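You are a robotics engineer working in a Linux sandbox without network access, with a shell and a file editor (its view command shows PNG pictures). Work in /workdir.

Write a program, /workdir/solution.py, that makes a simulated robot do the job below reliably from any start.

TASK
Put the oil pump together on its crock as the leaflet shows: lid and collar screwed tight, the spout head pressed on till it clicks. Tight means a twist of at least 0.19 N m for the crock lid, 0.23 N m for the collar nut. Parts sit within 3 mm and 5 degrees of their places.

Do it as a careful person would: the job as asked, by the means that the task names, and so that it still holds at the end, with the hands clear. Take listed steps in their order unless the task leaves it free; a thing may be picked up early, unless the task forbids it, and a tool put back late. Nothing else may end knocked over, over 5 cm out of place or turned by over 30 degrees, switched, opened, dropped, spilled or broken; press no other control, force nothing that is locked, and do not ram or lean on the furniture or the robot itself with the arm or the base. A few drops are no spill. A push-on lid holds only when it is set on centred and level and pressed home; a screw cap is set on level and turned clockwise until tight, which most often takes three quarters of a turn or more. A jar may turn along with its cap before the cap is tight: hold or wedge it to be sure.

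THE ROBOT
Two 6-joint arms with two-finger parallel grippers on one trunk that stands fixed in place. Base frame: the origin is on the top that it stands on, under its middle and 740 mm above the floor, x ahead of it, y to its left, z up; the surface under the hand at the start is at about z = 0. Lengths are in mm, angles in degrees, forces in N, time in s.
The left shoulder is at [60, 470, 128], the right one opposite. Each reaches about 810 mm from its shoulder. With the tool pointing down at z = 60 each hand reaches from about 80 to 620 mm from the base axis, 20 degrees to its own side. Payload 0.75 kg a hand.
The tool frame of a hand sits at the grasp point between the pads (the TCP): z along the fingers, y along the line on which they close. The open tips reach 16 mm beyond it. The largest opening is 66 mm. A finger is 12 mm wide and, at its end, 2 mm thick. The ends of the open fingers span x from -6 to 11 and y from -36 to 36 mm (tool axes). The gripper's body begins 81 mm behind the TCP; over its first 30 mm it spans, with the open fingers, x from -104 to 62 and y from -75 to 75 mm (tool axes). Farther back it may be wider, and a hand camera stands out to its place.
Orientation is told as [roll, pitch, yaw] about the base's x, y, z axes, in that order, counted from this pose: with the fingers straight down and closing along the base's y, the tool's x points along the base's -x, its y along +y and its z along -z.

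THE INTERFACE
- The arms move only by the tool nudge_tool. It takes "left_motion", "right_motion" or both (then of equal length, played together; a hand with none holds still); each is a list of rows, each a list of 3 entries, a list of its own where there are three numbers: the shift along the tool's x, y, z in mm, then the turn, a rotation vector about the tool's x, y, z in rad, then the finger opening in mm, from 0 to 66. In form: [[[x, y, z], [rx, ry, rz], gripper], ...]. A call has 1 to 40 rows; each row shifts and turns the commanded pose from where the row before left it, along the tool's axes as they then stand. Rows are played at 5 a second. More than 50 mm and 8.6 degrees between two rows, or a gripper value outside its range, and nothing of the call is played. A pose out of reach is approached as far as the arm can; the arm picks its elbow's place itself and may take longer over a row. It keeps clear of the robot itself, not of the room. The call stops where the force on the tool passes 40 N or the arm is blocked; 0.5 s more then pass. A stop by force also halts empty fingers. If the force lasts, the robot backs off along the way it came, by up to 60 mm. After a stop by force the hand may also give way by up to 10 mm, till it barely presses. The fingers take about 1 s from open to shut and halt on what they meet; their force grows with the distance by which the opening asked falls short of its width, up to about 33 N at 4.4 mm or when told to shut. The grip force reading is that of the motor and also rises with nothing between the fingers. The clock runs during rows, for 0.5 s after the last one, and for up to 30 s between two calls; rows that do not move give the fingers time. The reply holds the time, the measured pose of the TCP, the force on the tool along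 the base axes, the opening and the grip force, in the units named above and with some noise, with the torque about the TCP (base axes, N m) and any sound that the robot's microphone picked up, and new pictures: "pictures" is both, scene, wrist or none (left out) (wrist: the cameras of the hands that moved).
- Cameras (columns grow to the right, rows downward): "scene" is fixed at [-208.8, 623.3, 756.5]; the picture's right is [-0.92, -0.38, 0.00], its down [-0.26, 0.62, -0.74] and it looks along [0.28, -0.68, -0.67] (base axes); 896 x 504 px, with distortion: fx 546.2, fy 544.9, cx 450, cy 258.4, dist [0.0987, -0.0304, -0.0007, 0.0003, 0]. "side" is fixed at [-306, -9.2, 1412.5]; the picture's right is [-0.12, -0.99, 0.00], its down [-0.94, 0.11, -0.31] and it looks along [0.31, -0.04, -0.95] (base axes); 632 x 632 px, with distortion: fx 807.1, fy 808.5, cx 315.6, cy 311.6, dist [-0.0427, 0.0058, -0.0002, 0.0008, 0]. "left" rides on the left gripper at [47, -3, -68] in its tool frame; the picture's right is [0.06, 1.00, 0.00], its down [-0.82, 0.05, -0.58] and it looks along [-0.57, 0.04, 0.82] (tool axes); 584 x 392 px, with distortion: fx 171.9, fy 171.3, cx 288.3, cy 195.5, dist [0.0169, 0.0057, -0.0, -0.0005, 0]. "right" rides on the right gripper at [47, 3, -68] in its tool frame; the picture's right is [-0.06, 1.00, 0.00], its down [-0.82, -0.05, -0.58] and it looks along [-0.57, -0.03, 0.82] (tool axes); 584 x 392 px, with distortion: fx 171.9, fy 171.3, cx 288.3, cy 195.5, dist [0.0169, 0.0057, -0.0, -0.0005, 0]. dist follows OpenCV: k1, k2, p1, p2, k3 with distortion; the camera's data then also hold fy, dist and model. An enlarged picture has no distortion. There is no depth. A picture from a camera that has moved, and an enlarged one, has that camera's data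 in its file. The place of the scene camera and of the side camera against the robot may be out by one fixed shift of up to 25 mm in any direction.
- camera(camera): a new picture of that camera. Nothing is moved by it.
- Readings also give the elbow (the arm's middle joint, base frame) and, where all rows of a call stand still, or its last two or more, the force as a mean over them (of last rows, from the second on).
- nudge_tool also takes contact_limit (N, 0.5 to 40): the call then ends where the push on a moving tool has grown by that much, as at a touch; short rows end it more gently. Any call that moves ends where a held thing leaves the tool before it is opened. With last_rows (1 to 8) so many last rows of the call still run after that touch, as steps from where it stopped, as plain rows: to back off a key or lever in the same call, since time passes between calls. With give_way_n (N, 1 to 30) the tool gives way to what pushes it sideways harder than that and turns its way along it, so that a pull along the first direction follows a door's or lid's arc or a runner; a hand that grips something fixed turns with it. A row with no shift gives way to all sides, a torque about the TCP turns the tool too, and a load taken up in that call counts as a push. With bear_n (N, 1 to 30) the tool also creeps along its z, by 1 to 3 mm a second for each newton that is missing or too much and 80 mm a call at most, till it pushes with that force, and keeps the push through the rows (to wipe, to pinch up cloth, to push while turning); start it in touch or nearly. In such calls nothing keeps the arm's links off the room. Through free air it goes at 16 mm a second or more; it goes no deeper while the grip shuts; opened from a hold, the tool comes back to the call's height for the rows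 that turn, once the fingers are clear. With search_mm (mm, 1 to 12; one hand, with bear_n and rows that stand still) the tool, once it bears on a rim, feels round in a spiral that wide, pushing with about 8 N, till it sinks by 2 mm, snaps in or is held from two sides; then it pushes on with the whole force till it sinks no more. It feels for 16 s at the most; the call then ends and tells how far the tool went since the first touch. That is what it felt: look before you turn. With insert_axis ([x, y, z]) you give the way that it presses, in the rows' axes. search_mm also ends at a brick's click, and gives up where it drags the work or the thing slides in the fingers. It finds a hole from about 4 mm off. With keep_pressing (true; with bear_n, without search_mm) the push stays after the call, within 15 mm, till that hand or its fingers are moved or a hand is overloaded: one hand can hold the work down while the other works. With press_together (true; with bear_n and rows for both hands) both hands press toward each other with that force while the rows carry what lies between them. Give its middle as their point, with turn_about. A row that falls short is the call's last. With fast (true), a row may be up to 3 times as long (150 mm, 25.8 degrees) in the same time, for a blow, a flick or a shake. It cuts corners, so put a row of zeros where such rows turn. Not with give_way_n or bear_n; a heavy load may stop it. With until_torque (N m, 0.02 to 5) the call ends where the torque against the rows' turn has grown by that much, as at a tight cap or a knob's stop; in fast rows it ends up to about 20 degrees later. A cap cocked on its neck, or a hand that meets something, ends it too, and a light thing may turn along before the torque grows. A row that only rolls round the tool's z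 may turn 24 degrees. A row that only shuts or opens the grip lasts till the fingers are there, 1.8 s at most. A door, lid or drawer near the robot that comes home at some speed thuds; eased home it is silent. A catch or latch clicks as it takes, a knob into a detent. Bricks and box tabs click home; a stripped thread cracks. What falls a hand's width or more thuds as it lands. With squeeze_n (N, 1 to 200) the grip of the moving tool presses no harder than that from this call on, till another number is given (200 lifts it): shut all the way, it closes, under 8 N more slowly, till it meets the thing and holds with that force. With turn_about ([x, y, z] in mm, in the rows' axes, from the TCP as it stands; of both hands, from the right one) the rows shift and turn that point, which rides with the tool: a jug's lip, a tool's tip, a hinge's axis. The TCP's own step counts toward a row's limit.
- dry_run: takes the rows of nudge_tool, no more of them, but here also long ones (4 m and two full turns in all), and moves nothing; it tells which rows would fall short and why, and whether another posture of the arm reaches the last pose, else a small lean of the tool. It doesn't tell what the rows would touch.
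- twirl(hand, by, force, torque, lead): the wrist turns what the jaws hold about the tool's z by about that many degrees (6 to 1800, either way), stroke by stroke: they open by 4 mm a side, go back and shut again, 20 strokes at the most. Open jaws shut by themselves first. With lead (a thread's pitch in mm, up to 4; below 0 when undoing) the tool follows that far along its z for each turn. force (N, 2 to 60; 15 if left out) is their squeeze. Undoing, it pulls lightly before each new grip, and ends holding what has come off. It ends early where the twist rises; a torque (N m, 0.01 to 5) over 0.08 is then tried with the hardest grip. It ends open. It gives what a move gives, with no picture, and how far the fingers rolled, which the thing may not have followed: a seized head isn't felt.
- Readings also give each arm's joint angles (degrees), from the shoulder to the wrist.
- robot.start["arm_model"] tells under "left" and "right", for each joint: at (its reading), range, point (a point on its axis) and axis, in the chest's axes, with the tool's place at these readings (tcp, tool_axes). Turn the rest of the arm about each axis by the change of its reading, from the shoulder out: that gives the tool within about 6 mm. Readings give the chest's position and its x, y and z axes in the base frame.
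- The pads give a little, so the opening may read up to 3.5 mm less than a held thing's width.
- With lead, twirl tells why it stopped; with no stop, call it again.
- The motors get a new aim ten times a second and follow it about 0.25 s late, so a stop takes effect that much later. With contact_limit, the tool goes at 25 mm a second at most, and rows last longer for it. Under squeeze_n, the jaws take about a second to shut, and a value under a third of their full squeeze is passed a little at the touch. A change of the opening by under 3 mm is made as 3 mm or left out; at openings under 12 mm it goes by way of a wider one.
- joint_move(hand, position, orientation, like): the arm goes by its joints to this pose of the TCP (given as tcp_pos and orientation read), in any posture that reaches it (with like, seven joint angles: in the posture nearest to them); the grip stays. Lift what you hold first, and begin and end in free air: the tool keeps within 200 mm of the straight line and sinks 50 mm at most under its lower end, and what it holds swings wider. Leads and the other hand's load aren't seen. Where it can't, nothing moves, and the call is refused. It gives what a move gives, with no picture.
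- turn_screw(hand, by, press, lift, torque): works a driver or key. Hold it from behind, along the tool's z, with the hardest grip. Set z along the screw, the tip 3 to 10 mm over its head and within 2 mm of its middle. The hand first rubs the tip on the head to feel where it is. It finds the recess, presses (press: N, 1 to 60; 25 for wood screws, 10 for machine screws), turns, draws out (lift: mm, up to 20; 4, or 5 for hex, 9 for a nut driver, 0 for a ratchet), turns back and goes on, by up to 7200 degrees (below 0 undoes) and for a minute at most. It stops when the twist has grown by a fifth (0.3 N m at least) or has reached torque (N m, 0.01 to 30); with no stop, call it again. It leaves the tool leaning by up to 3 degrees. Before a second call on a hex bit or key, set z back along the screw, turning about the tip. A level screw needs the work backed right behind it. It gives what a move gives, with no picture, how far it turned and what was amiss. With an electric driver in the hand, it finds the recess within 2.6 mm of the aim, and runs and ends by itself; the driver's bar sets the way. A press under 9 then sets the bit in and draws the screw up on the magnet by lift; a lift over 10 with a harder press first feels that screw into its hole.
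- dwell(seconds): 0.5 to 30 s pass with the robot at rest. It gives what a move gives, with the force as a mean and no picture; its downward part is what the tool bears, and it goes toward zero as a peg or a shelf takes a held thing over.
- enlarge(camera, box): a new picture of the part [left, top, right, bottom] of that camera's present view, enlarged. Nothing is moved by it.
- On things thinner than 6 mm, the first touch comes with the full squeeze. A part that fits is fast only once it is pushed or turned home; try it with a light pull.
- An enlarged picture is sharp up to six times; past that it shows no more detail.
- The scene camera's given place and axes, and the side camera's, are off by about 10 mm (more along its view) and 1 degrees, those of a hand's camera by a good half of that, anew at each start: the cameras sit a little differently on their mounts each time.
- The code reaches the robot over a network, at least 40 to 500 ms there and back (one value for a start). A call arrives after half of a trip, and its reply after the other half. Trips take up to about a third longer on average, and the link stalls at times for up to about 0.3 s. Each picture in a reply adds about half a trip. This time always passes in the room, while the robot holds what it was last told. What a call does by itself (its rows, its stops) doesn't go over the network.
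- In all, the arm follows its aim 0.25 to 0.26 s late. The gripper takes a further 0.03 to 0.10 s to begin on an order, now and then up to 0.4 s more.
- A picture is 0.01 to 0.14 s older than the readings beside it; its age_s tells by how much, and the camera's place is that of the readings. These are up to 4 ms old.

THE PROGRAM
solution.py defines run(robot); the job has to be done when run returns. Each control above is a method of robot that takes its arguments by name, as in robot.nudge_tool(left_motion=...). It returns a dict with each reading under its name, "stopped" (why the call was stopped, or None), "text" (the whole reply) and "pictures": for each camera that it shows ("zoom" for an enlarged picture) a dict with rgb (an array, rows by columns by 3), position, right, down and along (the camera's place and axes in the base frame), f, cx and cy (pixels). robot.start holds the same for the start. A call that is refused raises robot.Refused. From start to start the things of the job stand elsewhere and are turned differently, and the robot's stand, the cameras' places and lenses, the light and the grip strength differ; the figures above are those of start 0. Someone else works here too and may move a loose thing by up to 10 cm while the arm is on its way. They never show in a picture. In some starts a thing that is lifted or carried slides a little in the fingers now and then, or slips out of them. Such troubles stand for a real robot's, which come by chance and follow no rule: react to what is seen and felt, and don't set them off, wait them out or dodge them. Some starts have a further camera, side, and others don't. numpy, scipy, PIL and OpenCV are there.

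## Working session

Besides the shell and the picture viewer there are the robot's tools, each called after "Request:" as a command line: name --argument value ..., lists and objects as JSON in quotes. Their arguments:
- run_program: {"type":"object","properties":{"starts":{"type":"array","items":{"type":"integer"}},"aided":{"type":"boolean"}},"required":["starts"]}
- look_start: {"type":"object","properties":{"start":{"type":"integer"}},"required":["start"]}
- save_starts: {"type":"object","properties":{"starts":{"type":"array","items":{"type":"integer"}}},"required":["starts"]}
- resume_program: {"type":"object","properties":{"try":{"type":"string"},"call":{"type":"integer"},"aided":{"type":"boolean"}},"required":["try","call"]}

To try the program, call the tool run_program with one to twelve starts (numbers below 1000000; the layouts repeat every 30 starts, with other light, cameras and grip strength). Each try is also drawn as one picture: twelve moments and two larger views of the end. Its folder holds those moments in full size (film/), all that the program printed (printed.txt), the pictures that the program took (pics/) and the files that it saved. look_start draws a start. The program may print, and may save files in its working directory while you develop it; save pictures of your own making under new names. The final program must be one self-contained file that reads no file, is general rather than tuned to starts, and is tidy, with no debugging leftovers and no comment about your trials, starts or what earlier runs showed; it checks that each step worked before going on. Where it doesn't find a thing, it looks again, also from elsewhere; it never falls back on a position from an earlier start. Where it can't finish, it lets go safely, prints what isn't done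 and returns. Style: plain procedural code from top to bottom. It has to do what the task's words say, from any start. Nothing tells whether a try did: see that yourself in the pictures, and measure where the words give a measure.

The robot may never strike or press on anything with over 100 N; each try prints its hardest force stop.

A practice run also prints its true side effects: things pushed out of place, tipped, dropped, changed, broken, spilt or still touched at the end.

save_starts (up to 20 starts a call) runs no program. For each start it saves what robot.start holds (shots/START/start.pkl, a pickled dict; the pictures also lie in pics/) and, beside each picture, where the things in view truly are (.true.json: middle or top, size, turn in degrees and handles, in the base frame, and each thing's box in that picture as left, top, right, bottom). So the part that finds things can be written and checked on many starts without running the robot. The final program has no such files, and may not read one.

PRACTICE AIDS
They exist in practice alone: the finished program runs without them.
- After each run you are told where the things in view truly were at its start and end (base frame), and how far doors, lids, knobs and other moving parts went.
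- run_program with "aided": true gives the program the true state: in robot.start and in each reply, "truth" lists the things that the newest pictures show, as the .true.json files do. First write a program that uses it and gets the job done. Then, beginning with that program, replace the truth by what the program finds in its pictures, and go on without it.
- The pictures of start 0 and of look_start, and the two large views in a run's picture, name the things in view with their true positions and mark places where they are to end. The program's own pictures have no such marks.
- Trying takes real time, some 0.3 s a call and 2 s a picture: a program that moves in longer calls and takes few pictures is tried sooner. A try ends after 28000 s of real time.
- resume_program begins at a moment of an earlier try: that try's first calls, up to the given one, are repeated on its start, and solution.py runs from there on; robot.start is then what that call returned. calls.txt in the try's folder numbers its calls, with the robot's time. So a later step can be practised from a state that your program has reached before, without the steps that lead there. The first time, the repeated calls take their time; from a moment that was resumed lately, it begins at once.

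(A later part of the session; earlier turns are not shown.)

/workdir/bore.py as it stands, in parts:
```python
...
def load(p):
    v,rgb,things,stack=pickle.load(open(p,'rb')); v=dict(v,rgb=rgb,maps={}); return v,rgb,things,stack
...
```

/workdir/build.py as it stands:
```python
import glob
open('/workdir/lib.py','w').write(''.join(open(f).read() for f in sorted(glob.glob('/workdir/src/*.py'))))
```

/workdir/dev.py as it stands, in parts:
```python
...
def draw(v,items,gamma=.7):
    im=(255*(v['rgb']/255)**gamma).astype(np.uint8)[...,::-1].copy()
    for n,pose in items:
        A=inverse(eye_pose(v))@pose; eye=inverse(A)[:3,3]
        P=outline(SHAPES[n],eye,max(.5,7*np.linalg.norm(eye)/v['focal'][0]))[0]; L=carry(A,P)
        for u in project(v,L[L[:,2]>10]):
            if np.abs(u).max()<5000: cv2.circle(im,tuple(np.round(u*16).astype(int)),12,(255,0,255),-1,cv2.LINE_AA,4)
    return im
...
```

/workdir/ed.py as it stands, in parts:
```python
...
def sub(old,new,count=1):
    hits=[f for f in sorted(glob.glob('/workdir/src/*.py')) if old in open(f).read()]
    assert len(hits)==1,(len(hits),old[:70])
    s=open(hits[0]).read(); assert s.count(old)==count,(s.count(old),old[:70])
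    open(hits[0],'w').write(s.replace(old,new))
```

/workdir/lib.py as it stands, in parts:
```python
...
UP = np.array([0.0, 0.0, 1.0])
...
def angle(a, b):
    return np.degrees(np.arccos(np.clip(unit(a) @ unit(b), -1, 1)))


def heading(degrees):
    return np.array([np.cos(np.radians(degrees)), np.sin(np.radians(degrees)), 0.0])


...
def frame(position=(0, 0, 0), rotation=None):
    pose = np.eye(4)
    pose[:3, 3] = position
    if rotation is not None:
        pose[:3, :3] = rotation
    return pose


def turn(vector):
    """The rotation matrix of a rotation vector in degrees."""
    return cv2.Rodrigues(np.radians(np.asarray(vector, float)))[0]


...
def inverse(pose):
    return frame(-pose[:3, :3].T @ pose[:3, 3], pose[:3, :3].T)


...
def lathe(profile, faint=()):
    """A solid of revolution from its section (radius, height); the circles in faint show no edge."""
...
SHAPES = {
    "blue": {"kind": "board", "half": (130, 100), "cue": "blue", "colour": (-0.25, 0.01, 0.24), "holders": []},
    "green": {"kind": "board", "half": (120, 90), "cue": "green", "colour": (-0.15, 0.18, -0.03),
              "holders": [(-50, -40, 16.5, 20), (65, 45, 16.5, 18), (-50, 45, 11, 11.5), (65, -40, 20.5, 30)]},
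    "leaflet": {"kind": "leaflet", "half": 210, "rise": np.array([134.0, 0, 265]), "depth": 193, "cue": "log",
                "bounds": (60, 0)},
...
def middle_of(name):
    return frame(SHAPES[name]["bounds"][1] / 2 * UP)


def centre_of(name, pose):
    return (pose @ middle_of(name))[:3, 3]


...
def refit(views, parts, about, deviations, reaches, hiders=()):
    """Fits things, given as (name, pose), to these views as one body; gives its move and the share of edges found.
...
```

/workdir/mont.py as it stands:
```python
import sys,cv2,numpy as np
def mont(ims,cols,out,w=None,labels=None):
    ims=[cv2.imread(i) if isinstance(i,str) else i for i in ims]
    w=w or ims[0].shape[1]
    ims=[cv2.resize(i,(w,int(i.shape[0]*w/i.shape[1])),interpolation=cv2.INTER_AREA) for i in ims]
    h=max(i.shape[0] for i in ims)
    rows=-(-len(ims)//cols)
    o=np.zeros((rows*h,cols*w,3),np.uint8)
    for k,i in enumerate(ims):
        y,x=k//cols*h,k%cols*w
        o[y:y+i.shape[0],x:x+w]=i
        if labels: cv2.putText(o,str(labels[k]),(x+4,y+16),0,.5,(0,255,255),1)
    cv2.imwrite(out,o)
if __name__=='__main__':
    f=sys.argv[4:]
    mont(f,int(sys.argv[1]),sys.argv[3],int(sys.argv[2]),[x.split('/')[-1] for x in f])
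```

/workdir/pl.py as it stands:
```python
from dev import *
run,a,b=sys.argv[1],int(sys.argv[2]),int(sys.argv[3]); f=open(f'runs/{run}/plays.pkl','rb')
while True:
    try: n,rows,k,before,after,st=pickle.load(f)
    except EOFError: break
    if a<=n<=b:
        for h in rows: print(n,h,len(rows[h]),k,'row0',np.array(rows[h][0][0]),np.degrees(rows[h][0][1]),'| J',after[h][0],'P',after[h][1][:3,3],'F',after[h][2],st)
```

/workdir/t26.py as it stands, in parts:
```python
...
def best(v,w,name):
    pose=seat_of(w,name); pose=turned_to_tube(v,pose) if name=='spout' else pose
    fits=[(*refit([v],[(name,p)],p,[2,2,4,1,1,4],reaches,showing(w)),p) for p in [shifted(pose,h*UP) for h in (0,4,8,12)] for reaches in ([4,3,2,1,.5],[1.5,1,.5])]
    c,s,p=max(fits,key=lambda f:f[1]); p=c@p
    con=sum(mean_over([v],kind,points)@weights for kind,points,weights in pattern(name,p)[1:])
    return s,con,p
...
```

```bash
cd /workdir; sed -n 355,425p runs/037_start75/trace.txt | grep -v "(fit)" | cut -c1-230; python pl.py 037_start75 494 503 | cut -c1-260
```

```text
[445]   on_stack collar True [-0.1  0.1 -0.  -0.5  1.5  8.2]
[445]   truth collar [189.0, -21.0, 150.0] yaw 177.0 tilt 0 [139.0, 161.0] {}
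[447]   settle 1 [ -0.9   0.4 -10.2] -> [ 0.   0.1 -0.2  0.7 -0.5 -1.1]
[457]   glide True 193->163 now 164.7 lag [-3.4 -0.5 -0.5 -3.1  0.1  0.3  1.7  0.8  0.9  2.2] lat 0.8 Fz [5, 5, 6, 6, 5, 5, 4, 1, 4, 5]
[463]   settle 6 [ 0.2 -0.2 -2.2] -> [ 0.   0.2 -0.   0.9 -0.2  0.4]
[464]   grip 0 -> 49.8 32.1
[465]   screw 156.0 did 155.5 twist 0.05 [189.4 -21.2 151.6] F [-2.3  9.3 11.1] Tq [0.47, 0.05, 0.05]
[466]   bear 1 [189.5 -21.3 151.7] [-2.7  8.6  7.3] False
[467]   grip 66 -> 65.5 0.1
[469]   lift_off 10 from 151.6 by 9.5
[470]   settle 0 [ 0.1  0.2 -3. ] -> [-0.1  0.   0.2  0.1  0.2 -3. ]
[472]   glide True 167->161 now 160.9 lag [ 2.6 -0.3] lat 0.8 Fz [2, 5]
[472]   settle 0 [-0.2 -0.   0.3] -> [-0.  -0.2 -0.1 -0.2 -0.   0.3]
[473]   grip 0 -> 49.0 32.9
[474]   screw 156.0 did 155.8 twist 0.09 [190.  -22.4 158.7] F [-1.   1.1 15.1] Tq [0.19, 0.16, 0.09]
[475]   screw 156.0 did 155.7 twist 0.08 [190.6 -23.6 156.9] F [-0.5  6.8  9.2] Tq [-0.22, 0.04, 0.08]
[476]   bear 1 [190.6 -23.7 156.9] [ 0.1  3.3 11.9] False
[477]   grip 66 -> 65.5 0.0
[479]   lift_off 10 from 156.9 by 6.3
[481]   settle 1 [ 0.4  0.1 -4.9] -> [ 0.1 -0.1 -0.2  0.4 -0.8  0.1]
[483]   glide True 165->159 now 156.4 lag [-0.8 -2.2] lat 0.7 Fz [4, 1]
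[486]   settle 3 [0.  0.4 2.2] -> [ 0.2 -0.1  0.1  0.3 -0.7  0.2]
[487]   grip 0 -> 49.8 32.6
[488]   screw 156.0 did 156.0 twist 0.02 [194.5 -22.8 155.3] F [-1.7  9.3  7.5] Tq [-0.01, 0.31, 0.01]
[489]   screw 156.0 did 155.9 twist 0.07 [202.7 -27.6 149.4] F [ 4.9 -5.8 12. ] Tq [-0.04, -0.1, 0.07]
[490]   bear 1 [202.6 -27.5 149.4] [ 4.7 -8.2 10.2] False
[491]   grip 66 -> 65.5 0.1
[494]   lift_off 10 from 149.2 by 7.2
[500]    !! stopped in row 2 (left hand): the force on the tool passed its limit at 40 N (the readings are from after the stop); the commanded pose is now the measured one stops so far: 1, the hardest at 40 N | stopped in row 2 (l
[500]   settle 5 [ -0.4   0.9 -10.8] -> [  0.7   1.4  -0.2   1.    0.3 -10.5]
[500]   EXC Mishap('the left hand does not come to rest where it should')
[500]   truth collar [202.0, -25.0, 144.0] yaw 166.0 tilt 0 [133.0, 155.0] {}
[500]   truth crock [202.0, -25.0, 54.0] yaw -106.0 tilt 0 [0.0, 108.0] {}
[501]   grip 66 -> 65.5 0.0
[502]   lift_off 35 from 172.6 by 36.7
[502] KEPT w_collar_502
[502] ===== collar
[504]   fit crock+lid+barrel+rod [-0.  -0.  -0.  12.9 -3.8  0.1] 0.60 at [200.9 -27.3 107.3]
[504]   fit crock+lid+barrel+rod+collar [-0.  -0.  -0.  12.9 -3.7  0.2] 0.78 at [201.7 -27.  133.7]
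[504]   fit collar [ 0.6 -0.6  0.   0.7 -0.8  2.4] 0.79 at [201.1 -26.2 136. ]
[504]   fit crock+lid+barrel+rod [-0.   0.  -0.   0.1 -0.1 -0.1] 0.80 at [200.9 -27.3 107.3]
[504]   on_stack collar True [-0.6  0.6  0.  -0.7  1.   2.5]
[504]   truth collar [202.0, -25.0, 144.0] yaw 166.0 tilt 0 [133.0, 155.0] {}
[507]   settle 2 [ -1.5   1.9 -13.6] -> [ 0.  -0.  -0.2 -0.9  0.6  1.3]
[517]   glide True 187->157 now 157.1 lag [-0.5  1.2 -0.7 -2.3  0.6 -0.6 -1.5 -2.2 -0.4  0.1] lat 0.8 Fz [-5, 5, 5, 5, 3, 5, 4, 4, 4, 4]
[517]   settle 0 [-0.3  0.2 -0.1] -> [-0.1  0.  -0.2 -0.3  0.2 -0.1]
[518]   grip 0 -> 48.7 32.7
[519]   screw 156.0 did 155.6 twist 0.06 [201.  -25.7 154.8] F [ 0.2 -3.7 18.3] Tq [0.53, 0.18, 0.06]
[520]    !! stopped in row 13 (left hand): the torque grew by the amount asked; the commanded pose is now the measured one stops so far: 1, the hardest at 40 N | stopped in row 13 (left hand): the torque grew by the amount asked; 
[520]   screw 156.0 did 45.1 twist -0.27 [201.4 -25.8 153.8] F [0.  1.6 0.4] Tq [-0.11, 0.03, -0.27]
[521]   screw 4.0 did 0.4 twist 0.35 [201.4 -25.7 153.6] F [ 1.8 -7.6 16.2] Tq [0.59, 0.61, 0.33]
[522]   screw 1.0 did 0.5 twist 0.38 [201.3 -25.7 153.5] F [-0.6 -1.9 16.9] Tq [0.62, 0.44, 0.36]
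[523]   screw 1.0 did 0.9 twist 0.35 [201.3 -25.7 153.4] F [ 0.5 -3.2 19.2] Tq [0.7, 0.41, 0.34]
[524]   screw 1.0 did 1.1 twist 0.42 [201.3 -25.7 153.3] F [-0.8  0.5 18.9] Tq [0.5, 0.54, 0.4]
[525]   bear 1 [201.4 -25.8 153.5] [-3.5  8.3 11.9] False
[526]   grip 66 -> 65.8 0.1
[527]   lift_off 35 from 153.4 by 21.7
[529]   fit crock+lid+barrel+rod [-0.  -0.  -0.   0.6 -0.6 -0.4] 0.59 at [201.  -27.5 106.9]
[529]   fit crock+lid+barrel+rod+collar [-0.  -0.  -0.   0.6 -0.6 -0.8] 0.76 at [201.9 -27.3 132.7]
[529]   fit collar [ 0.1 -0.1 -0.   0.4 -1.1  1.3] 0.83 at [201.5 -26.3 134.1]
494 left 2 {} row0 [ 1.9  0.3 -5.6] [-0.3  1.1 -0.2] | J [  74.5   31.2   58.3   -1.9   86.2 -149.4] P [205.3 -30.7 158. ] F [  4.2 -11.7   2.4] None
495 left 40 {} row0 [-0.4  0.2 -0.3] [ 0.  -0.1 -8. ] | J [ 75.8  31.2  55.   -1.3  92.2 162.6] P [189.6 -24.7 174.3] F [-2.6 11.3 -5.3] None
496 left 2 {} row0 [-0.8 -1.7 12.2] [-0.4 -0.9  0. ] | J [ 75.8  31.1  55.2  -1.1  91.7 162.6] P [190.  -25.7 174.1] F [-0.7 -2.3 11.6] None
497 left 2 {} row0 [-0.9 -0.1 10.5] [-0.4 -1.1  0.1] | J [ 75.8  31.1  55.1  -1.1  91.7 162.4] P [190.  -25.8 174. ] F [-0.4 -4.  20.1] None
498 left 2 {} row0 [-1.  -0.1 10.4] [-0.3 -1.1 -0.1] | J [ 75.8  31.   55.4  -1.3  91.4 162.4] P [190.  -25.9 173.9] F [-3.6 10.8 20. ] None
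499 left 2 {} row0 [-1.   0.3 10.4] [-0.6 -1.1 -0.2] | J [ 75.8  31.   55.5  -1.3  91.3 162.7] P [190.  -26.1 173.8] F [-1.2 -3.9 38.6] None
500 left 2 {} row0 [-1.4 -0.  10.3] [-0.5 -1.2  0.3] | J [ 75.8  31.   55.4  -1.3  91.3 162.8] P [190.  -26.1 174. ] F [-0.5  0.2  2.3] stopped in row 2 (left hand): the force on the tool passed its limit at 40 N (the readings are from after the stop); the com
501 left 3 {'squeeze_n': 200} row0 [0. 0. 0.] [0. 0. 0.] | J [ 75.8  30.9  55.5  -1.3  91.2 162.8] P [190.  -26.2 174.1] F [-0.5  0.4  1.4] None
502 left 5 {} row0 [ 0.3 -0.3 -8.7] [-0. -0. -0.] | J [ 75.8  31.4  47.7  -1.3  98.2 162.5] P [189.6 -24.2 210.8] F [-4.7 19.  -9.6] None
503 left 25 {} row0 [  0.8  -0.6 -19.6] [-0.   0.  -0.1] | J [ 75.7  34.1  35.4  -1.  111.    3. ] P [185.8 -10.5 248.3] F [  6.7 -24.7  10.4] None
```

```bash
cd /workdir; grep -n "=====\|KEPT" runs/037_start90/trace.txt; head -30 runs/037_start90/trace.txt | cut -c1-200; python pl.py 037_start90 0 45 | cut -c1-260; tail -5 runs/037_start90/trace.txt; python pl.py 037_start90 598 610 | cut -c1-260
```

```text
2:[34] KEPT w_lid_34
3:[34] ===== lid
101:[152] KEPT w_barrel_152
102:[152] ===== barrel
149:[222] KEPT w_ball_222
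150:[222] ===== ball
188:[273] KEPT w_spring_273
189:[273] ===== spring
229:[329] KEPT w_rod_329
230:[329] ===== rod
285:[384] KEPT w_collar_384
286:[384] ===== collar
391:[514] KEPT w_spout_514
392:[514] ===== spout
[34]   calibration support 0.65
[34] KEPT w_lid_34
[34] ===== lid
[37]   fit crock [ 0.   0.  -0.  -1.9  0.2  1.1] 0.69 at [189.9 -23.1   1.5]
[39]   fit lid [-0.  -0.  -0.  -0.8 -0.8 -0. ] 0.85 at [254.3 154.5   8.8]
[39]   (fit) lid [-0.9 -0.3 -0.   0.   0.1 -0. ] 0.72
[39]   score lid 1 0.91 [254.4 154.3   8.7] tilt 0 sunk 0.5
[39]   (fit) lid [-2.9 -0.8 -0.1 -0.8 -0.3 -0.9] 0.58
[39]   score lid 1 0.78 [254.5 153.8   7.9] tilt 2 sunk 2.0
[40] plan lid left price 11.8 straight depth 11 lean 0 tilt 0 28.5 66 [ 59.5  11.5 111.2  -2.9  57.2  -1.2] 2.0s
[42]   fit lid [ 0.   0.  -0.  -0.7 -1.1  0. ] 0.85 at [253.8 153.2   8.7]
[42]   (fit) lid [ 0.1  0.1 -0.1 -0.   0.1  0.1] 0.72
[42]   score lid 1 0.91 [253.7 153.4   8.9] tilt 0 sunk 0.6
[42]   (fit) lid [-2.6 -1.6 -0.  -0.7 -0.6 -2. ] 0.55
[42]   score lid 1 0.72 [254.3 152.7   6.8] tilt 3 sunk 3.9
[44]   settle 2 [  1.1  -0.5 -21.1] -> [ 0.1 -0.2 -0.   0.  -0.4 -1.6]
[50]   glide True 88->56 now 55.9 lag [ 0.2 -0.3  0.1 -0.  -0.2 -0.5] lat 0.9 Fz [4, 4, 4, 4, 5, 4]
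[53]   glide True 56->48 now 48.5 lag [0.1 0.9 0.1] lat 0.8 Fz [4, 4, 3]
[53]   settle 0 [-0.6  0.1 -0.1] -> [ 0.  -0.3 -0.  -0.6  0.1 -0.1]
[54]   grip 0 -> 52.1 27.3
[58]   glide True 47->71 now 71.7 lag [ 5.2 -0.5 -0.1 -0.2] lat 2.8 Fz [-8, -7, -6, -7]
[63]   settle 4 [ 2.9 -1.5 14.1] -> [-0.1  0.3 -0.2  0.4  0.4 -1.8]
[64]   fit lid [-0.4 -0.2 -0.   0.5 -0.1  0.3] 0.72 at [136.1 -55.3 122.8]
[64]   fit crock [-0.  -0.   0.  -1.   0.9 -0.1] 0.67 at [188.9 -22.2   1.4]
[64]   (fit) crock [-0. -0.  0.  0.  0. -0.] 0.61
[73]   settle 9 [ 32.9 -53.    6. ] -> [-0.4  1.2  0.   0.4 -0.8  1.5]
[74]   fit lid [-0.   0.  -0.  -0.  -0.   0.1] 0.72 at [188.2 -22.9 117.7]
[75]   settle 1 [ 0.3 -0.8  1.4] -> [-0.   0.3 -0.3 -0.1  0.4  0.4]
[81]   glide True 116->101 now 104.1 lag [-0.8 -0.9  1.2 -0.2  1.3  2.7] lat 0.6 Fz [2, 1, 3, 2, 3, 6]
[83]   glide False 101->99 now 104.1 lag [4.6] lat 0.2 Fz [12, -4]
1 left 5 {} row0 [16.8 24.2 -8.5] [ 0.1 -0.1 -0. ] | J [ 53.6  -2.8  81.7  -0.1 101.1  53.5] P [261.3 197.1 288.2] F [ 7.  -8.4  4.7] None
1 right 9 {} row0 [15.2 30.  -5.5] [ 0.1 -0.1  0. ] | J [ 53.9  -3.9  83.4  -0.7 101.2  53.7] P [ 257.3 -203.3  286.8] F [-5.7 -7.4 -8. ] None
2 left 8 {} row0 [ 0.2 -2.9 -2. ] [ 0.  -0.   7.5] | J [ 55.4  -0.9  76.6   0.  103.9  10.4] P [256.9 184.5 303. ] F [-4.1  6.3 -5.4] None
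2 right 8 {} row0 [-0.5  3.8 -2.3] [-0.2  0.  -7.5] | J [ 55.5   0.6  75.3  -0.5 103.8  10.9] P [ 262.2 -178.7  300.6] F [-5.7 -7.8 -8.5] None
5 left 8 {} row0 [16.8  1.   2.1] [-0.   0.  -7.5] | J [ 57.7 -19.2  98.1  -0.  101.1  57.5] P [194.4 257.3 289.1] F [ 5.6 -6.7  4.5] None
5 right 8 {} row0 [18.1 -1.2  1.7] [-0.1  0.1  7.4] | J [ 57.8 -19.5  98.1   0.1 101.4  57.2] P [ 192.8 -258.1  290.5] F [5.9 7.3 5.5] None
8 left 10 {} row0 [-6.9 14.1 -1.4] [ 0.  -0.   7.5] | J [ 27.5 -26.4 101.6   0.4 104.6 -31.8] P [246.1 371.6 299.7] F [ 5.8 -3.   3.2] None
8 right 10 {} row0 [ -7.  -14.1  -1.2] [ 0.  -0.  -7.4] | J [ 27.3 -25.9 101.5   0.6 104.3 -32.2] P [ 248.7 -370.2  299. ] F [4.5 2.1 2.1] None
11 left 6 {} row0 [  0.8 -21.6   7.5] [-0.   0.1  7.6] | J [ 51.9 -33.6 111.9  -0.1 102.  -38.2] P [169.1 331.5 272. ] F [ 2.9 -4.3  5. ] None
11 right 6 {} row0 [ 1.3 22.   7.4] [ 0.1  0.1 -7.6] | J [ 51.6 -33.3 111.7  -0.  101.9 -38.2] P [ 170.6 -330.5  272.3] F [3.9 4.6 6.6] None
14 left 10 {} row0 [-14.   -6.1   1.4] [-0.  -0.   7.5] | J [ 76.9 -19.4 104.4  -0.5  95.3 -72.9] P [119.5 222.7 257.1] F [-1.1  6.6 -3.6] None
14 right 10 {} row0 [-13.8   6.4   1.5] [ 0.  -0.  -7.5] | J [ 77.5 -19.5 104.9  -0.5  95.2 -72.6] P [ 116.1 -223.4  255.5] F [-0.8 -5.7 -4.5] None
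17 left 9 {} row0 [-9.2 -6.6 -6.2] [-0.  -0.1 -7.1] | J [ 94.6 -20.6  97.4  -0.3 103.3  -5.9] P [ 41.6 229.  298.4] F [ 1.4  1.6 -5.2] None
17 right 9 {} row0 [-8.9  6.3 -6.4] [ 0.1 -0.1  7.2] | J [ 94.7 -20.4  97.2  -0.4 103.4  -5.6] P [  41.6 -228.   299. ] F [ 0.4 -2.9 -8.1] None
20 left 13 {} row0 [-3.2  2.3 -1. ] [ 0.  -0.  -7.3] | J [ 90.1 -13.6  88.5   0.1 104.7  69.8] P [ 58.8 191.9 312.1] F [ 0.5  6.7 -7.7] None
20 right 13 {} row0 [-3.1 -2.3 -1. ] [-0.  -0.   7.3] | J [ 90.4 -13.7  88.7  -0.  104.7  70. ] P [  58.2 -192.6  311.4] F [-0.2 -8.3 -8. ] None
23 left 7 {} row0 [-17.   12.4  12.3] [-4.4 -2.4  4.5] | J [ 82.8  -9.1  98.1 -19.6 105.5  35.5] P [156.7 219.  256.4] F [-0.2 -0.1  4.7] None
23 right 7 {} row0 [-17.1 -12.3  12.3] [ 4.4 -2.3 -4.5] | J [ 82.   -8.8  98.2 -19.9 104.9  34.9] P [ 161.8 -218.   254.9] F [-0.8  1.   5.9] None
26 left 9 {} row0 [-6.3 -3.7 -0.6] [ 1.5 -1.9 -6.8] | J [ 82.   -9.4 100.3 -20.   87.5  81.9] P [171.7 167.3 241.6] F [  0.5 -10.4   4.6] None
26 right 9 {} row0 [-5.6  4.  -1. ] [-1.5 -1.9  6.8] | J [ 82.2  -9.9 100.3 -19.8  87.9  81.9] P [ 169.4 -169.   244.1] F [2.2 9.8 4.3] None
29 left 14 {} row0 [-0.1  2.7 -0.7] [-0.2  1.7  7.4] | J [ 67.7 -13.1 100.1  -0.1  92.5 -21.7] P [171.1 200.7 249.7] F [ 3.6 -9.2  3.7] None
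29 right 14 {} row0 [-0.2 -2.6 -0.4] [ 0.2  1.7 -7.4] | J [ 67.7 -12.9  99.9   0.1  92.5 -21.9] P [ 170.8 -199.4  249.6] F [4.3 7.8 1.5] None
32 left 7 {} row0 [-0.1 -0.2 -0.1] [ 1.8  3.7 -5.9] | J [ 66.3  -0.6  88.4   2.3 111.9   6.2] P [169.5 202.6 252.3] F [-3.8  9.2 -6.1] None
32 right 7 {} row0 [ 0.1  0.2 -0.1] [-1.8  3.7  6. ] | J [ 66.5  -0.9  89.2   2.1 111.4   6.4] P [ 168.5 -203.8  249.8] F [-3.7 -9.8 -7.2] None
35 right 7 {} row0 [-0.  0.  0.] [-0. -0.  0.] | J [ 43.  -24.8 106.6   2.8 100.5  -2.6] P [ 212.2 -314.8  268.8] F [5.1 5.2 7.4] None
36 left 9 {} row0 [-0. -0.  0.] [ 0. -0.  0.] | J [76.1 27.9 52.7 -3.4 99.6  0.9] P [189.   -0.8 214.6] F [-4.  15.3 -5.5] None
38 left 8 {} row0 [-0. -0.  0.] [ 0. -0.  0.] | J [59.7  2.9 90.9 -3.  86.5  0.9] P [257.2 153.3 205.4] F [  6.6 -11.4   2.7] None
41 left 7 {} row0 [ 0.   0.3 -4.9] [-0.   0.  -0.1] | J [ 59.6   5.4 106.5  -2.8  66.7  -1.1] P [255.1 154.8 109.8] F [ 0.7 -0.4  3.8] None
43 left 2 {} row0 [-0.2 -0.3 15. ] [-0.1  1.   0.2] | J [ 59.6   7.3 106.9  -2.8  65.5  -1.1] P [255.7 153.8  95.3] F [-0.3  1.1  2.9] None
44 left 2 {} row0 [ 0.1 -0.2  5.8] [-0.   0.3  0.1] | J [ 59.6   7.7 107.4  -2.8  64.7  -1.1] P [255.5 153.8  90.3] F [ 0.8 -0.2  4.4] None
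45 left 2 {} row0 [ 0.  -0.1  6.9] [-0.1  0.2  0.1] | J [ 59.5   8.6 107.7  -2.8  64.   -1.2] P [256.4 154.2  83.6] F [-0.1 -0.4  4.6] None
[601]   on_stack spout True [-0.4 -0.2  0.4  0.3  0.8 -0.2]
[601]   truth spout [161.0, -22.0, 202.0] yaw -91.0 tilt 1 [185.0, 218.0] {}
[601]   truth spout [161.0, -22.0, 202.0] yaw -91.0 tilt 1 [185.0, 218.0] {}
[601]   truth crock [191.0, -23.0, 54.0] yaw -96.0 tilt 0 [0.0, 108.0] {}
[602]    !! None left hand out of reach, approached as far as the arm can: row 11 (row 11: joint 5 at its end (1 is at the shoulder); short by 10.0 mm and 1.0 degrees)
598 left 3 {'squeeze_n': 200} row0 [0. 0. 0.] [0. 0. 0.] | J [ 76.1  36.6  38.1  -3.1 106.8  75.1] P [192.7 -23.4 212.7] F [ 1. -1.  4.] None
599 left 5 {} row0 [ 0.   0.5 -8.6] [ 0.   0.1 -0.2] | J [ 76.1  44.4  17.2  -2.9 120.4  75.3] P [191.3 -22.  243.7] F [-2.8 12.8 -5.1] None
600 left 13 {} row0 [-0.4  0.2  0. ] [ 1.2 -0.6  0.2] | J [ 76.   35.5  31.8  -3.  113.7   1. ] P [189.5  -8.6 253.6] F [  4.9 -21.4   6.6] None
602 left 20 {} row0 [-0. -0.  0.] [ 0. -0.  0.] | J [ 54.1  -8.4  62.5  -2.1 125.6   3.6] P [216.9 263.9 409.9] F [ 0.5 -0.5 -4.8] None
603 left 8 {} row0 [-0. -0.  0.] [ 0. -0.  0.] | J [ 44.7 -26.1 106.6  -2.9  98.8  -0.8] P [223.3 322.9 273.5] F [ 6.  -6.   5.7] None
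```

```bash
cd /workdir; cat > t30.py <<'E'
import glob,pickle,sys
from dev import *
rowsout=[]
for d in sorted(glob.glob('runs/03[4-7]_*')):
    try: f=open(d+'/plays.pkl','rb')
    except: continue
    P=[]
    while True:
        try: P.append(pickle.load(f))
        except Exception: break
    out=[];start=None
    for n,rows,k,b,a,st in P:
        h=list(rows)[0]
        if k.get('bear_n')==5:
            if start is None: start=b[h][1][:3,3].copy(); n0=n
            last=a[h][1][:3,3]
        elif start is not None and 'bear_n' in k and k['bear_n']==16: last=a[h][1][:3,3]
        elif start is not None:
            dd=last-start; out.append('%d:%s(%.0f %.0f %.0f)'%(n0,'L' if start[2]<145 else 'C',*dd)+('*' if np.hypot(*dd[:2])>4 or dd[2]<-6 else '')); start=None
    print(d[5:],*out)
E
python t30.py
```

```text
034_start13 107:L(2 -0 -6) 124:L(-0 -0 -5) 142:L(-0 2 -3) 487:C(-0 0 -5) 503:C(-0 0 -6) 518:C(-0 0 -4) 533:C(1 -1 -2)
034_start14 138:L(0 0 -3) 153:L(0 -0 -4) 167:L(0 -0 -2) 500:C(0 3 -7)* 514:C(-0 1 -4) 527:C(-0 0 -3) 541:C(5 0 -8)* 557:C(-0 -2 -4) 573:C(1 -0 -1)
034_start15 106:L(4 -1 -5)* 123:L(-2 -0 -5) 138:L(1 -2 -2) 483:C(-0 1 -5) 496:C(-0 0 -3) 509:C(-0 -0 -4) 524:C(1 -2 -7)*
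034_start17 105:L(0 0 -4) 120:L(1 -0 -4) 134:L(-1 1 -2) 467:C(1 -0 -6) 481:C(1 -1 -7)* 498:C(2 -3 -10)*
034_start19 130:L(1 -1 -5) 146:L(-0 -0 -5) 164:L(0 -2 -2) 519:C(0 -0 -5) 534:C(0 -0 -5) 551:C(-3 -0 -6)*
034_start35 113:L(0 0 -5) 127:L(-1 0 -4) 140:L(0 -0 -2)
034_start36 114:L(2 0 -4) 128:L(0 -0 -6) 146:L(-0 -1 -2) 566:C(0 0 -5) 583:C(-1 -0 -6) 598:C(3 -1 -12)*
034_start4 111:L(-0 0 -4) 125:L(0 0 -3) 137:L(0 -0 -1) 483:C(-0 1 -6)* 499:C(-0 0 -6) 511:C(0 -0 -5) 523:C(0 0 -4)
034_start5 108:L(0 0 -4) 127:L(0 -0 -4) 142:L(0 -0 -2)
034_start6 103:L(2 -0 -5) 119:L(0 0 -5) 134:L(0 -1 -2) 497:C(1 0 -4) 510:C(-0 0 -5) 522:C(-0 0 -6)*
035_start34 122:L(1 0 -4) 133:L(0 0 -4) 144:L(-0 1 -2) 524:C(2 1 -6) 539:C(0 0 -5) 554:C(0 0 -5)
035_start35 111:L(-0 0 -5) 123:L(0 -0 -5) 139:L(0 -0 -2)
035_start39 110:L(1 0 -4) 121:L(0 0 -3) 135:L(-1 1 -0) 473:C(5 -0 -6)* 485:C(-0 -0 -6) 498:C(1 -2 -10)* 526:C(0 0 -0)
035_start42 105:L(1 -0 -5) 118:L(-2 0 -3) 131:L(-1 1 -1) 472:C(2 0 -5) 488:C(1 1 -5) 501:C(-0 -0 -3) 520:C(0 -1 -4)
035_start44 109:L(0 0 -5) 123:L(0 0 -6) 138:L(-1 1 -2) 522:C(1 -0 -7)* 533:C(-0 2 -4) 547:C(-0 1 -3) 556:C(3 -1 -11)* 579:C(-0 -0 -0)
035_start45 135:L(1 -0 -5) 151:L(0 0 -5) 163:L(-1 -0 -2) 499:C(-0 1 -4) 514:C(6 -1 -6)* 527:C(-0 -1 -4) 540:C(-1 -1 -8)* 562:C(-1 -3 -7)*
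035_start47 105:L(0 0 -4) 128:L(0 0 -5) 145:L(-0 -0 -2) 482:C(0 1 -6)* 495:C(0 -0 -7)* 511:C(3 -1 -11)* 532:C(0 -0 -1)
035_start5 114:L(0 0 -4) 130:L(0 0 -4) 142:L(0 0 -2) 477:C(-0 0 -5) 490:C(1 0 -7)* 502:C(0 -0 -9)* 513:C(0 -3 -8)*
035_start65 110:L(0 0 -4) 123:L(-0 -0 -3) 135:L(1 -0 -2) 485:C(-0 1 -4) 495:C(0 0 -3) 506:C(0 -1 -5) 520:C(-0 -1 -4) 530:C(-1 -4 -9)*
035_start66 115:L(1 0 -6) 128:L(-0 -1 -4) 141:L(0 0 -3) 478:C(0 0 -5) 489:C(-0 0 -6)* 509:C(0 0 -7)*
036_start60 106:L(0 -0 -4) 123:L(-0 -1 -3) 138:L(-1 1 0) 464:C(0 0 -6)* 478:C(-0 -0 -4) 492:C(0 -0 -9)* 502:C(0 -2 -4)
036_start61 104:L(1 -0 -5) 120:L(0 -0 -4) 132:L(1 -0 -2) 462:C(-1 2 -10)* 475:C(1 0 -5) 485:C(2 0 -7)*
036_start62 136:L(0 0 -4) 149:L(0 -0 -5) 161:L(-0 -0 -2) 557:C(1 1 -6) 572:C(-0 0 -6) 590:C(-0 -0 -5)
036_start63 107:L(1 0 -6) 120:L(1 -1 -5) 136:L(0 0 -2) 484:C(2 -0 -6)* 496:C(-0 0 -5) 509:C(1 -0 -7)*
036_start64 114:L(0 -0 -5) 128:L(0 -1 -4) 141:L(1 -1 -2) 476:C(0 0 -6) 490:C(0 2 -7)* 502:C(0 4 -4) 515:C(-0 -1 -4) 529:C(0 -0 -4)
036_start67 115:L(1 -1 -5) 131:L(0 0 -5) 143:L(2 -1 -2) 468:C(0 1 -5) 480:C(0 2 -5) 489:C(1 -1 -5) 502:C(1 -3 -9)*
036_start68 113:L(4 -1 -6) 125:L(-1 0 -5) 137:L(-1 -2 -1) 497:C(0 0 -5) 508:C(0 0 -5) 528:C(3 -2 -9)* 551:C(0 -0 -0)
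036_start69 111:L(1 -0 -4) 122:L(1 0 -4) 134:L(-0 0 -0) 472:C(1 0 -4) 483:C(0 0 -4) 501:C(1 1 -6)
036_start70 109:L(-0 -0 -4) 127:L(0 -0 -5) 142:L(-1 1 0) 483:C(0 -0 -4) 494:C(1 -1 -6)* 504:C(2 -3 -10)* 525:C(-0 -0 -1)
036_start71 110:L(1 -0 -5) 123:L(0 0 -4) 140:L(-0 2 -3) 480:C(0 0 -6)* 493:C(-0 -0 -6)* 504:C(-1 -0 -4) 515:C(1 -2 -3) 535:C(0 -3 -7)* 554:C(-0 -1 -1)
036_start72 104:L(1 0 -4) 116:L(0 0 -5) 135:L(-1 1 -4) 457:C(1 1 -4) 466:C(0 0 -4) 478:C(8 -2 -9)*
036_start73 119:L(1 0 -4) 131:L(2 -1 -5) 143:L(-0 1 -1) 476:C(0 0 -6) 492:C(1 -0 -5) 509:C(-0 -0 -4) 522:C(2 -3 -4)
037_start104 107:L(-0 -1 -5) 120:L(1 -0 -6) 137:L(1 -1 -2) 465:C(0 1 -6)* 478:C(-1 2 -9)* 495:C(0 -2 -8)* 511:C(0 -0 -7)* 526:C(-1 -1 -2)
037_start109 107:L(0 0 -3) 119:L(1 0 -3) 130:L(-1 -0 -0) 485:C(0 1 -4) 496:C(-0 1 -3) 508:C(0 1 -4) 523:C(7 -1 -6)* 536:C(-1 -4 -6)*
037_start74 114:L(0 0 -5) 130:L(0 -1 -4) 147:L(0 -0 -2) 484:C(-1 1 -10)* 497:C(1 0 -6)* 514:C(-1 1 -12)* 530:C(1 -4 -7)* 554:C(0 -0 -1)
037_start75 105:L(2 -2 -6)* 118:L(0 0 -4) 136:L(1 -1 -2) 465:C(1 3 -11)* 474:C(1 -0 -4) 488:C(13 -3 -11)* 519:C(-0 1 -4)
037_start76 106:L(2 -1 -4) 123:L(2 -0 -5) 140:L(0 -0 -3) 474:C(1 0 -5) 491:C(3 1 -8)* 502:C(2 -3 -11)* 524:C(-0 -1 -0)
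037_start77 105:L(0 0 -4) 121:L(0 -0 -5) 135:L(-0 1 -2)
037_start78 108:L(2 -0 -4) 122:L(0 -0 -4) 134:L(1 -1 -1) 472:C(2 -0 -5) 486:C(0 -2 -5) 500:C(3 -4 -11)* 525:C(-2 -4 -8)* 544:C(-2 -4 -7)* 561:C(0 -1 -1)
037_start79 106:L(-0 -0 -5) 120:L(-0 -0 -4) 133:L(1 -1 -2) 483:C(6 -1 -6)* 500:C(-0 -4 -6) 512:C(0 -4 -2)* 527:C(-2 -1 -7)* 544:C(-2 -2 -8)*
037_start90 109:L(3 -1 -5) 124:L(0 -2 -6) 136:L(2 -4 -2)* 467:C(0 0 -5) 485:C(-1 -1 -6)* 501:C(3 -2 -8)*
037_start92 114:L(0 -0 -4) 127:L(0 -1 -2) 139:L(1 -0 -4)
037_start96 111:L(0 -0 -4) 126:L(1 -1 -5) 141:L(1 -1 -1) 499:C(-0 -1 -8)* 514:C(0 -1 -4) 530:C(2 -2 -11)* 550:C(-0 -2 -6)
037_start98 105:L(1 0 -4) 124:L(2 -1 -5) 136:L(1 -1 -2) 480:C(1 -0 -5) 498:C(2 4 -2)* 507:C(0 0 -4) 519:C(0 -1 -2)
```

```bash
cd /workdir; cp -r src src_bak6; cat > t31.py <<'E'
from dev import *
def load(run,n):
    v,rgb,things,stack=pickle.load(open('runs/%s/views/%04d.pkl'%(run,n),'rb')); v['rgb']=rgb; v['maps']={}; return v,things,stack
if __name__=='__main__':
    prof=[(21.9,0),(24.6,0),(25.2,0.8),(25.2,22.5),(8.2,22.5),(6.6,20.7),(6.6,19.5),(8.2,18),(20.6,18),(20.6,1.5)]
    SHAPES['collar']=lathe(prof,(1,6,8))
    ims=[]
    for n,c,tl in [(419,(41,94,15),10),(422,(41,94,15),10),(440,(41,94,15),10),(453,(41,94,15),10),(507,(28,92,12),0),(511,(28,92,12),0)]:
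        v,things,_=load('037_start92',n); best=None
        for az in range(0,360,60):
            pose=frame(c,turn(tl*heading(az))@turn([180,0,0]))@inverse(middle_of('collar'))
            ch,s=refit([v],[('collar',pose)],frame(c),[4,4,4,5,5,2],[8,6,4,3,2,1,0.7])
            if best is None or s>best[0]: best=(s,ch@pose)
        print(n,'%.2f'%best[0],centre_of('collar',best[1]),angle(best[1][:3,2],UP),v['rgb'].shape)
        ims.append(draw(v,[('collar',best[1])],1))
    mont(ims,3,'v/a.png',584)
E
python t31.py
```

```text
419 0.84 [40.8 92.2 20.3] 170.91466509830605 (391, 584, 3)
422 0.82 [40.8 92.4 19.1] 170.49863477372912 (391, 584, 3)
440 0.83 [44.  91.6 18.9] 170.89837460078942 (391, 584, 3)
453 0.81 [41.3 92.5 19.4] 170.20325751059735 (391, 584, 3)
507 0.80 [29.3 90.4 17.2] 179.46112128464597 (391, 584, 3)
511 0.62 [28.6 89.5 12.7] 177.904736498752 (391, 584, 3)
```

View /workdir/v/a.png

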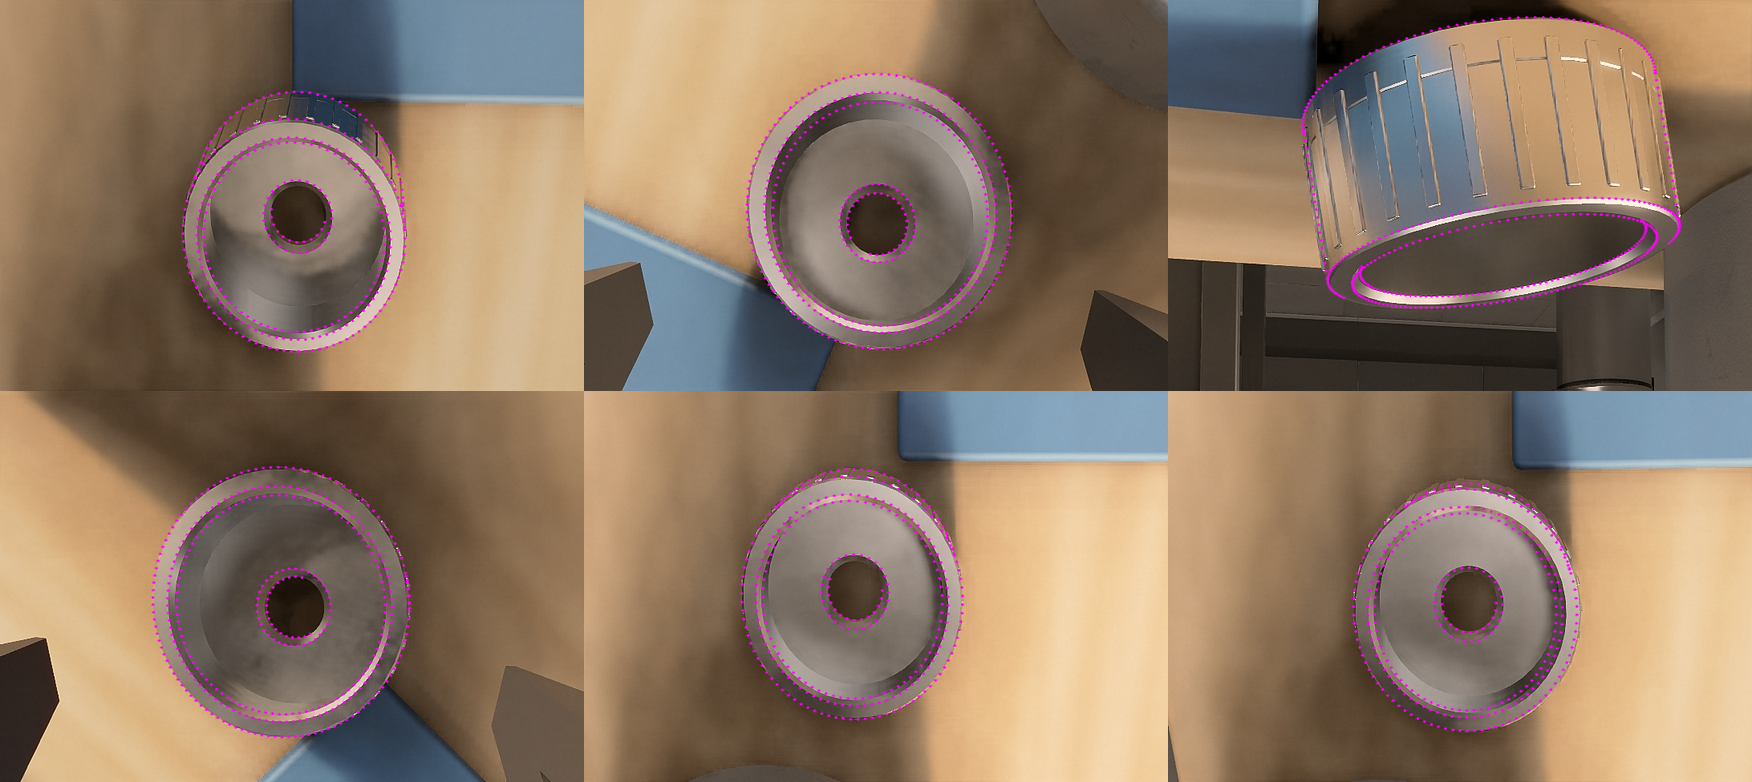

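```bash
cd /workdir; cat > t32.py <<'E'
from t31 import *
def prof(p,faint):
    a,b,c,d,e,f,g=p
    return lathe([(a,0),(b,0),(25.2,22.5),(8.2,22.5),(6.6,20.7),(6.6,f+1.5),(g,f),(c,f),(e,d)],faint)
V=[]
for n,c,tl in [(419,(41,92.3,19),10),(422,(41,92.3,19),10),(440,(44,91.6,19),10),(453,(41,92.3,19),10),(450,(41,92.3,19),10),(475,(41,92.3,19),10),(507,(29.3,90.4,16),0),(511,(29,90,16),0)]:
    v,things,_=load('037_start92',n); best=None; SHAPES['collar']=prof([21.9,25,20.6,1.5,20.6,18,8.2],(5,))
    for az in range(0,360,60):
        pose=frame(c,turn(tl*heading(az))@turn([180,0,0]))@inverse(middle_of('collar'))
        ch,s=refit([v],[('collar',pose)],frame(c),[4,4,4,5,5,2],[4,3,2,1,0.7])
        if best is None or s>best[0]: best=(s,ch@pose)
    V.append([v,best[1]])
def ev(p,faint,show=False):
    SHAPES['collar']=prof(p,faint); S=[]
    for v,pose in V:
        ch,s=refit([v],[('collar',pose)],frame(centre_of('collar',pose)),[4,4,4,5,5,5],[2,1,0.7,0.5]); S.append(s)
        if show: print('%.2f'%s,centre_of('collar',ch@pose),'%.0f'%angle((ch@pose)[:3,2],UP))
    return np.mean(S)
p=np.array([21.9,25,20.6,1.5,20.6,18,8.2]); b=ev(p,(5,))
for st in (0.4,0.2,0.2):
    for i in range(7):
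        for sg in (1,-1):
            while True:
                q=p.copy(); q[i]+=sg*st*(2 if i in(3,5) else 1); s=ev(q,(5,))
                if s>b+0.001: p,b=q,s
                else: break
    print(p,b)
ev(p,(5,),True); print(ev(p,(5,7)),ev(p,(5,8)),ev(p,()))
E
python t32.py
```

```text
[21.5 24.6 21.   0.7 20.6 18.   8.2] 0.7843598663697742
[21.7 24.6 21.   1.1 20.8 17.6  8.2] 0.836786484006362
[21.7 24.6 21.   1.1 20.8 17.6  8.2] 0.836786484006362
0.86 [40.9 92.4 21.3] 171
0.86 [40.8 92.3 19.5] 170
0.79 [44.3 91.6 18.5] 171
0.80 [41.2 92.4 19.9] 170
0.85 [40.9 92.5 21.2] 171
0.83 [41.  92.4 19.1] 171
0.85 [29.3 90.5 17.9] 179
0.85 [29.  90.5 17.6] 179
0.8571733271800325 0.8296558088648683 0.8382017740037926
```

```bash
cd /workdir; cat t25.py; cat ed.py; python - <<'E'
from ed import sub
sub('''    "collar": lathe([(21, 0), (25.2, 0), (25.2, 22.5), (8.2, 22.5), (6.6, 20.7), (6.6, 18.7), (21, 18)], (6,)),''',
'''    "collar": lathe([(21.9, 0), (25, 0), (25.2, 22.5), (8.2, 22.5), (6.6, 20.7), (6.6, 18.9), (8.2, 17.7), (21, 17.7),
                     (21, 1.1)], (7,)),''')
sub('''    "collar": [(0, 0, 11, [0]), (0, 90, 25, range(0, 180, 10))],''','''    "collar": [(0, 0, 11, [0]), (180, 0, 11, [0]), (0, 90, 25, range(0, 180, 10))],''')
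E
python build.py; ls runs/031_start5 runs/028_start5 | head -60
```

```text
import re,glob,sys,collections,numpy as np
S=collections.defaultdict(list)
for f in sorted(glob.glob('runs/03[2-9]_start*/trace.txt')+glob.glob('runs/0[4-9]*_start*/trace.txt')):
    best={}
    for l in open(f):
        m=re.match(r'\[(\d+)\]   score (\w+) 1 ([-\d.]+) \[(.*)\] tilt (\d+) sunk ([-\d.]+)',l)
        if m:
            k=(int(m[1]),m[2]); best[k]=max(best.get(k,(-9,)),(float(m[3])-abs(float(m[6]))/100,float(m[3]),int(m[5]),float(m[6])))
        m=re.match(r'\[(\d+)\]   coil ([-\d.]+)',l)
        if m:
            k=(int(m[1]),'spring'); best[k]=max(best.get(k,(-9,)),(float(m[2]),float(m[2]),90,0))
    for (n,name),b in best.items(): S[name+('L' if 45<b[2]<135 else '')].append((b[1],f[5:-10].replace('_start','_'),n,b[3]))
for k,L in sorted(S.items()):
    L.sort(); print(k,len(L),' '.join('%.2f(%s:%d,%.0f)'%x for x in [y for y in L if y[0]>.45][:26]),'median %.2f'%np.median([x[0] for x in L]),'sunk',np.percentile([x[3] for x in L if x[0]>.8] or [0],[0,5,95,100]).round(1))
import glob
def sub(old,new,count=1):
    hits=[f for f in sorted(glob.glob('/workdir/src/*.py')) if old in open(f).read()]
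    assert len(hits)==1,(len(hits),old[:70])
    s=open(hits[0]).read(); assert s.count(old)==count,(s.count(old),old[:70])
    open(hits[0],'w').write(s.replace(old,new))
runs/028_start5:
calls.txt
film
film.png
pics
plays.pkl
printed.txt
s
solution.py
trace.txt
views
w_ball_221.pkl
w_barrel_145.pkl
w_collar_393.pkl
w_lid_34.pkl
w_rod_334.pkl
w_spout_507.pkl
w_spout_526.pkl
w_spout_558.pkl
w_spout_612.pkl
w_spout_616.pkl
w_spout_620.pkl
w_spring_266.pkl

runs/031_start5:
calls.txt
film
film.png
pics
plays.pkl
printed.txt
s
solution.py
trace.txt
views
w_spout_612.pkl
w_spout_688.pkl
w_spout_747.pkl
w_spout_759.pkl
w_spout_763.pkl
w_spout_767.pkl
```

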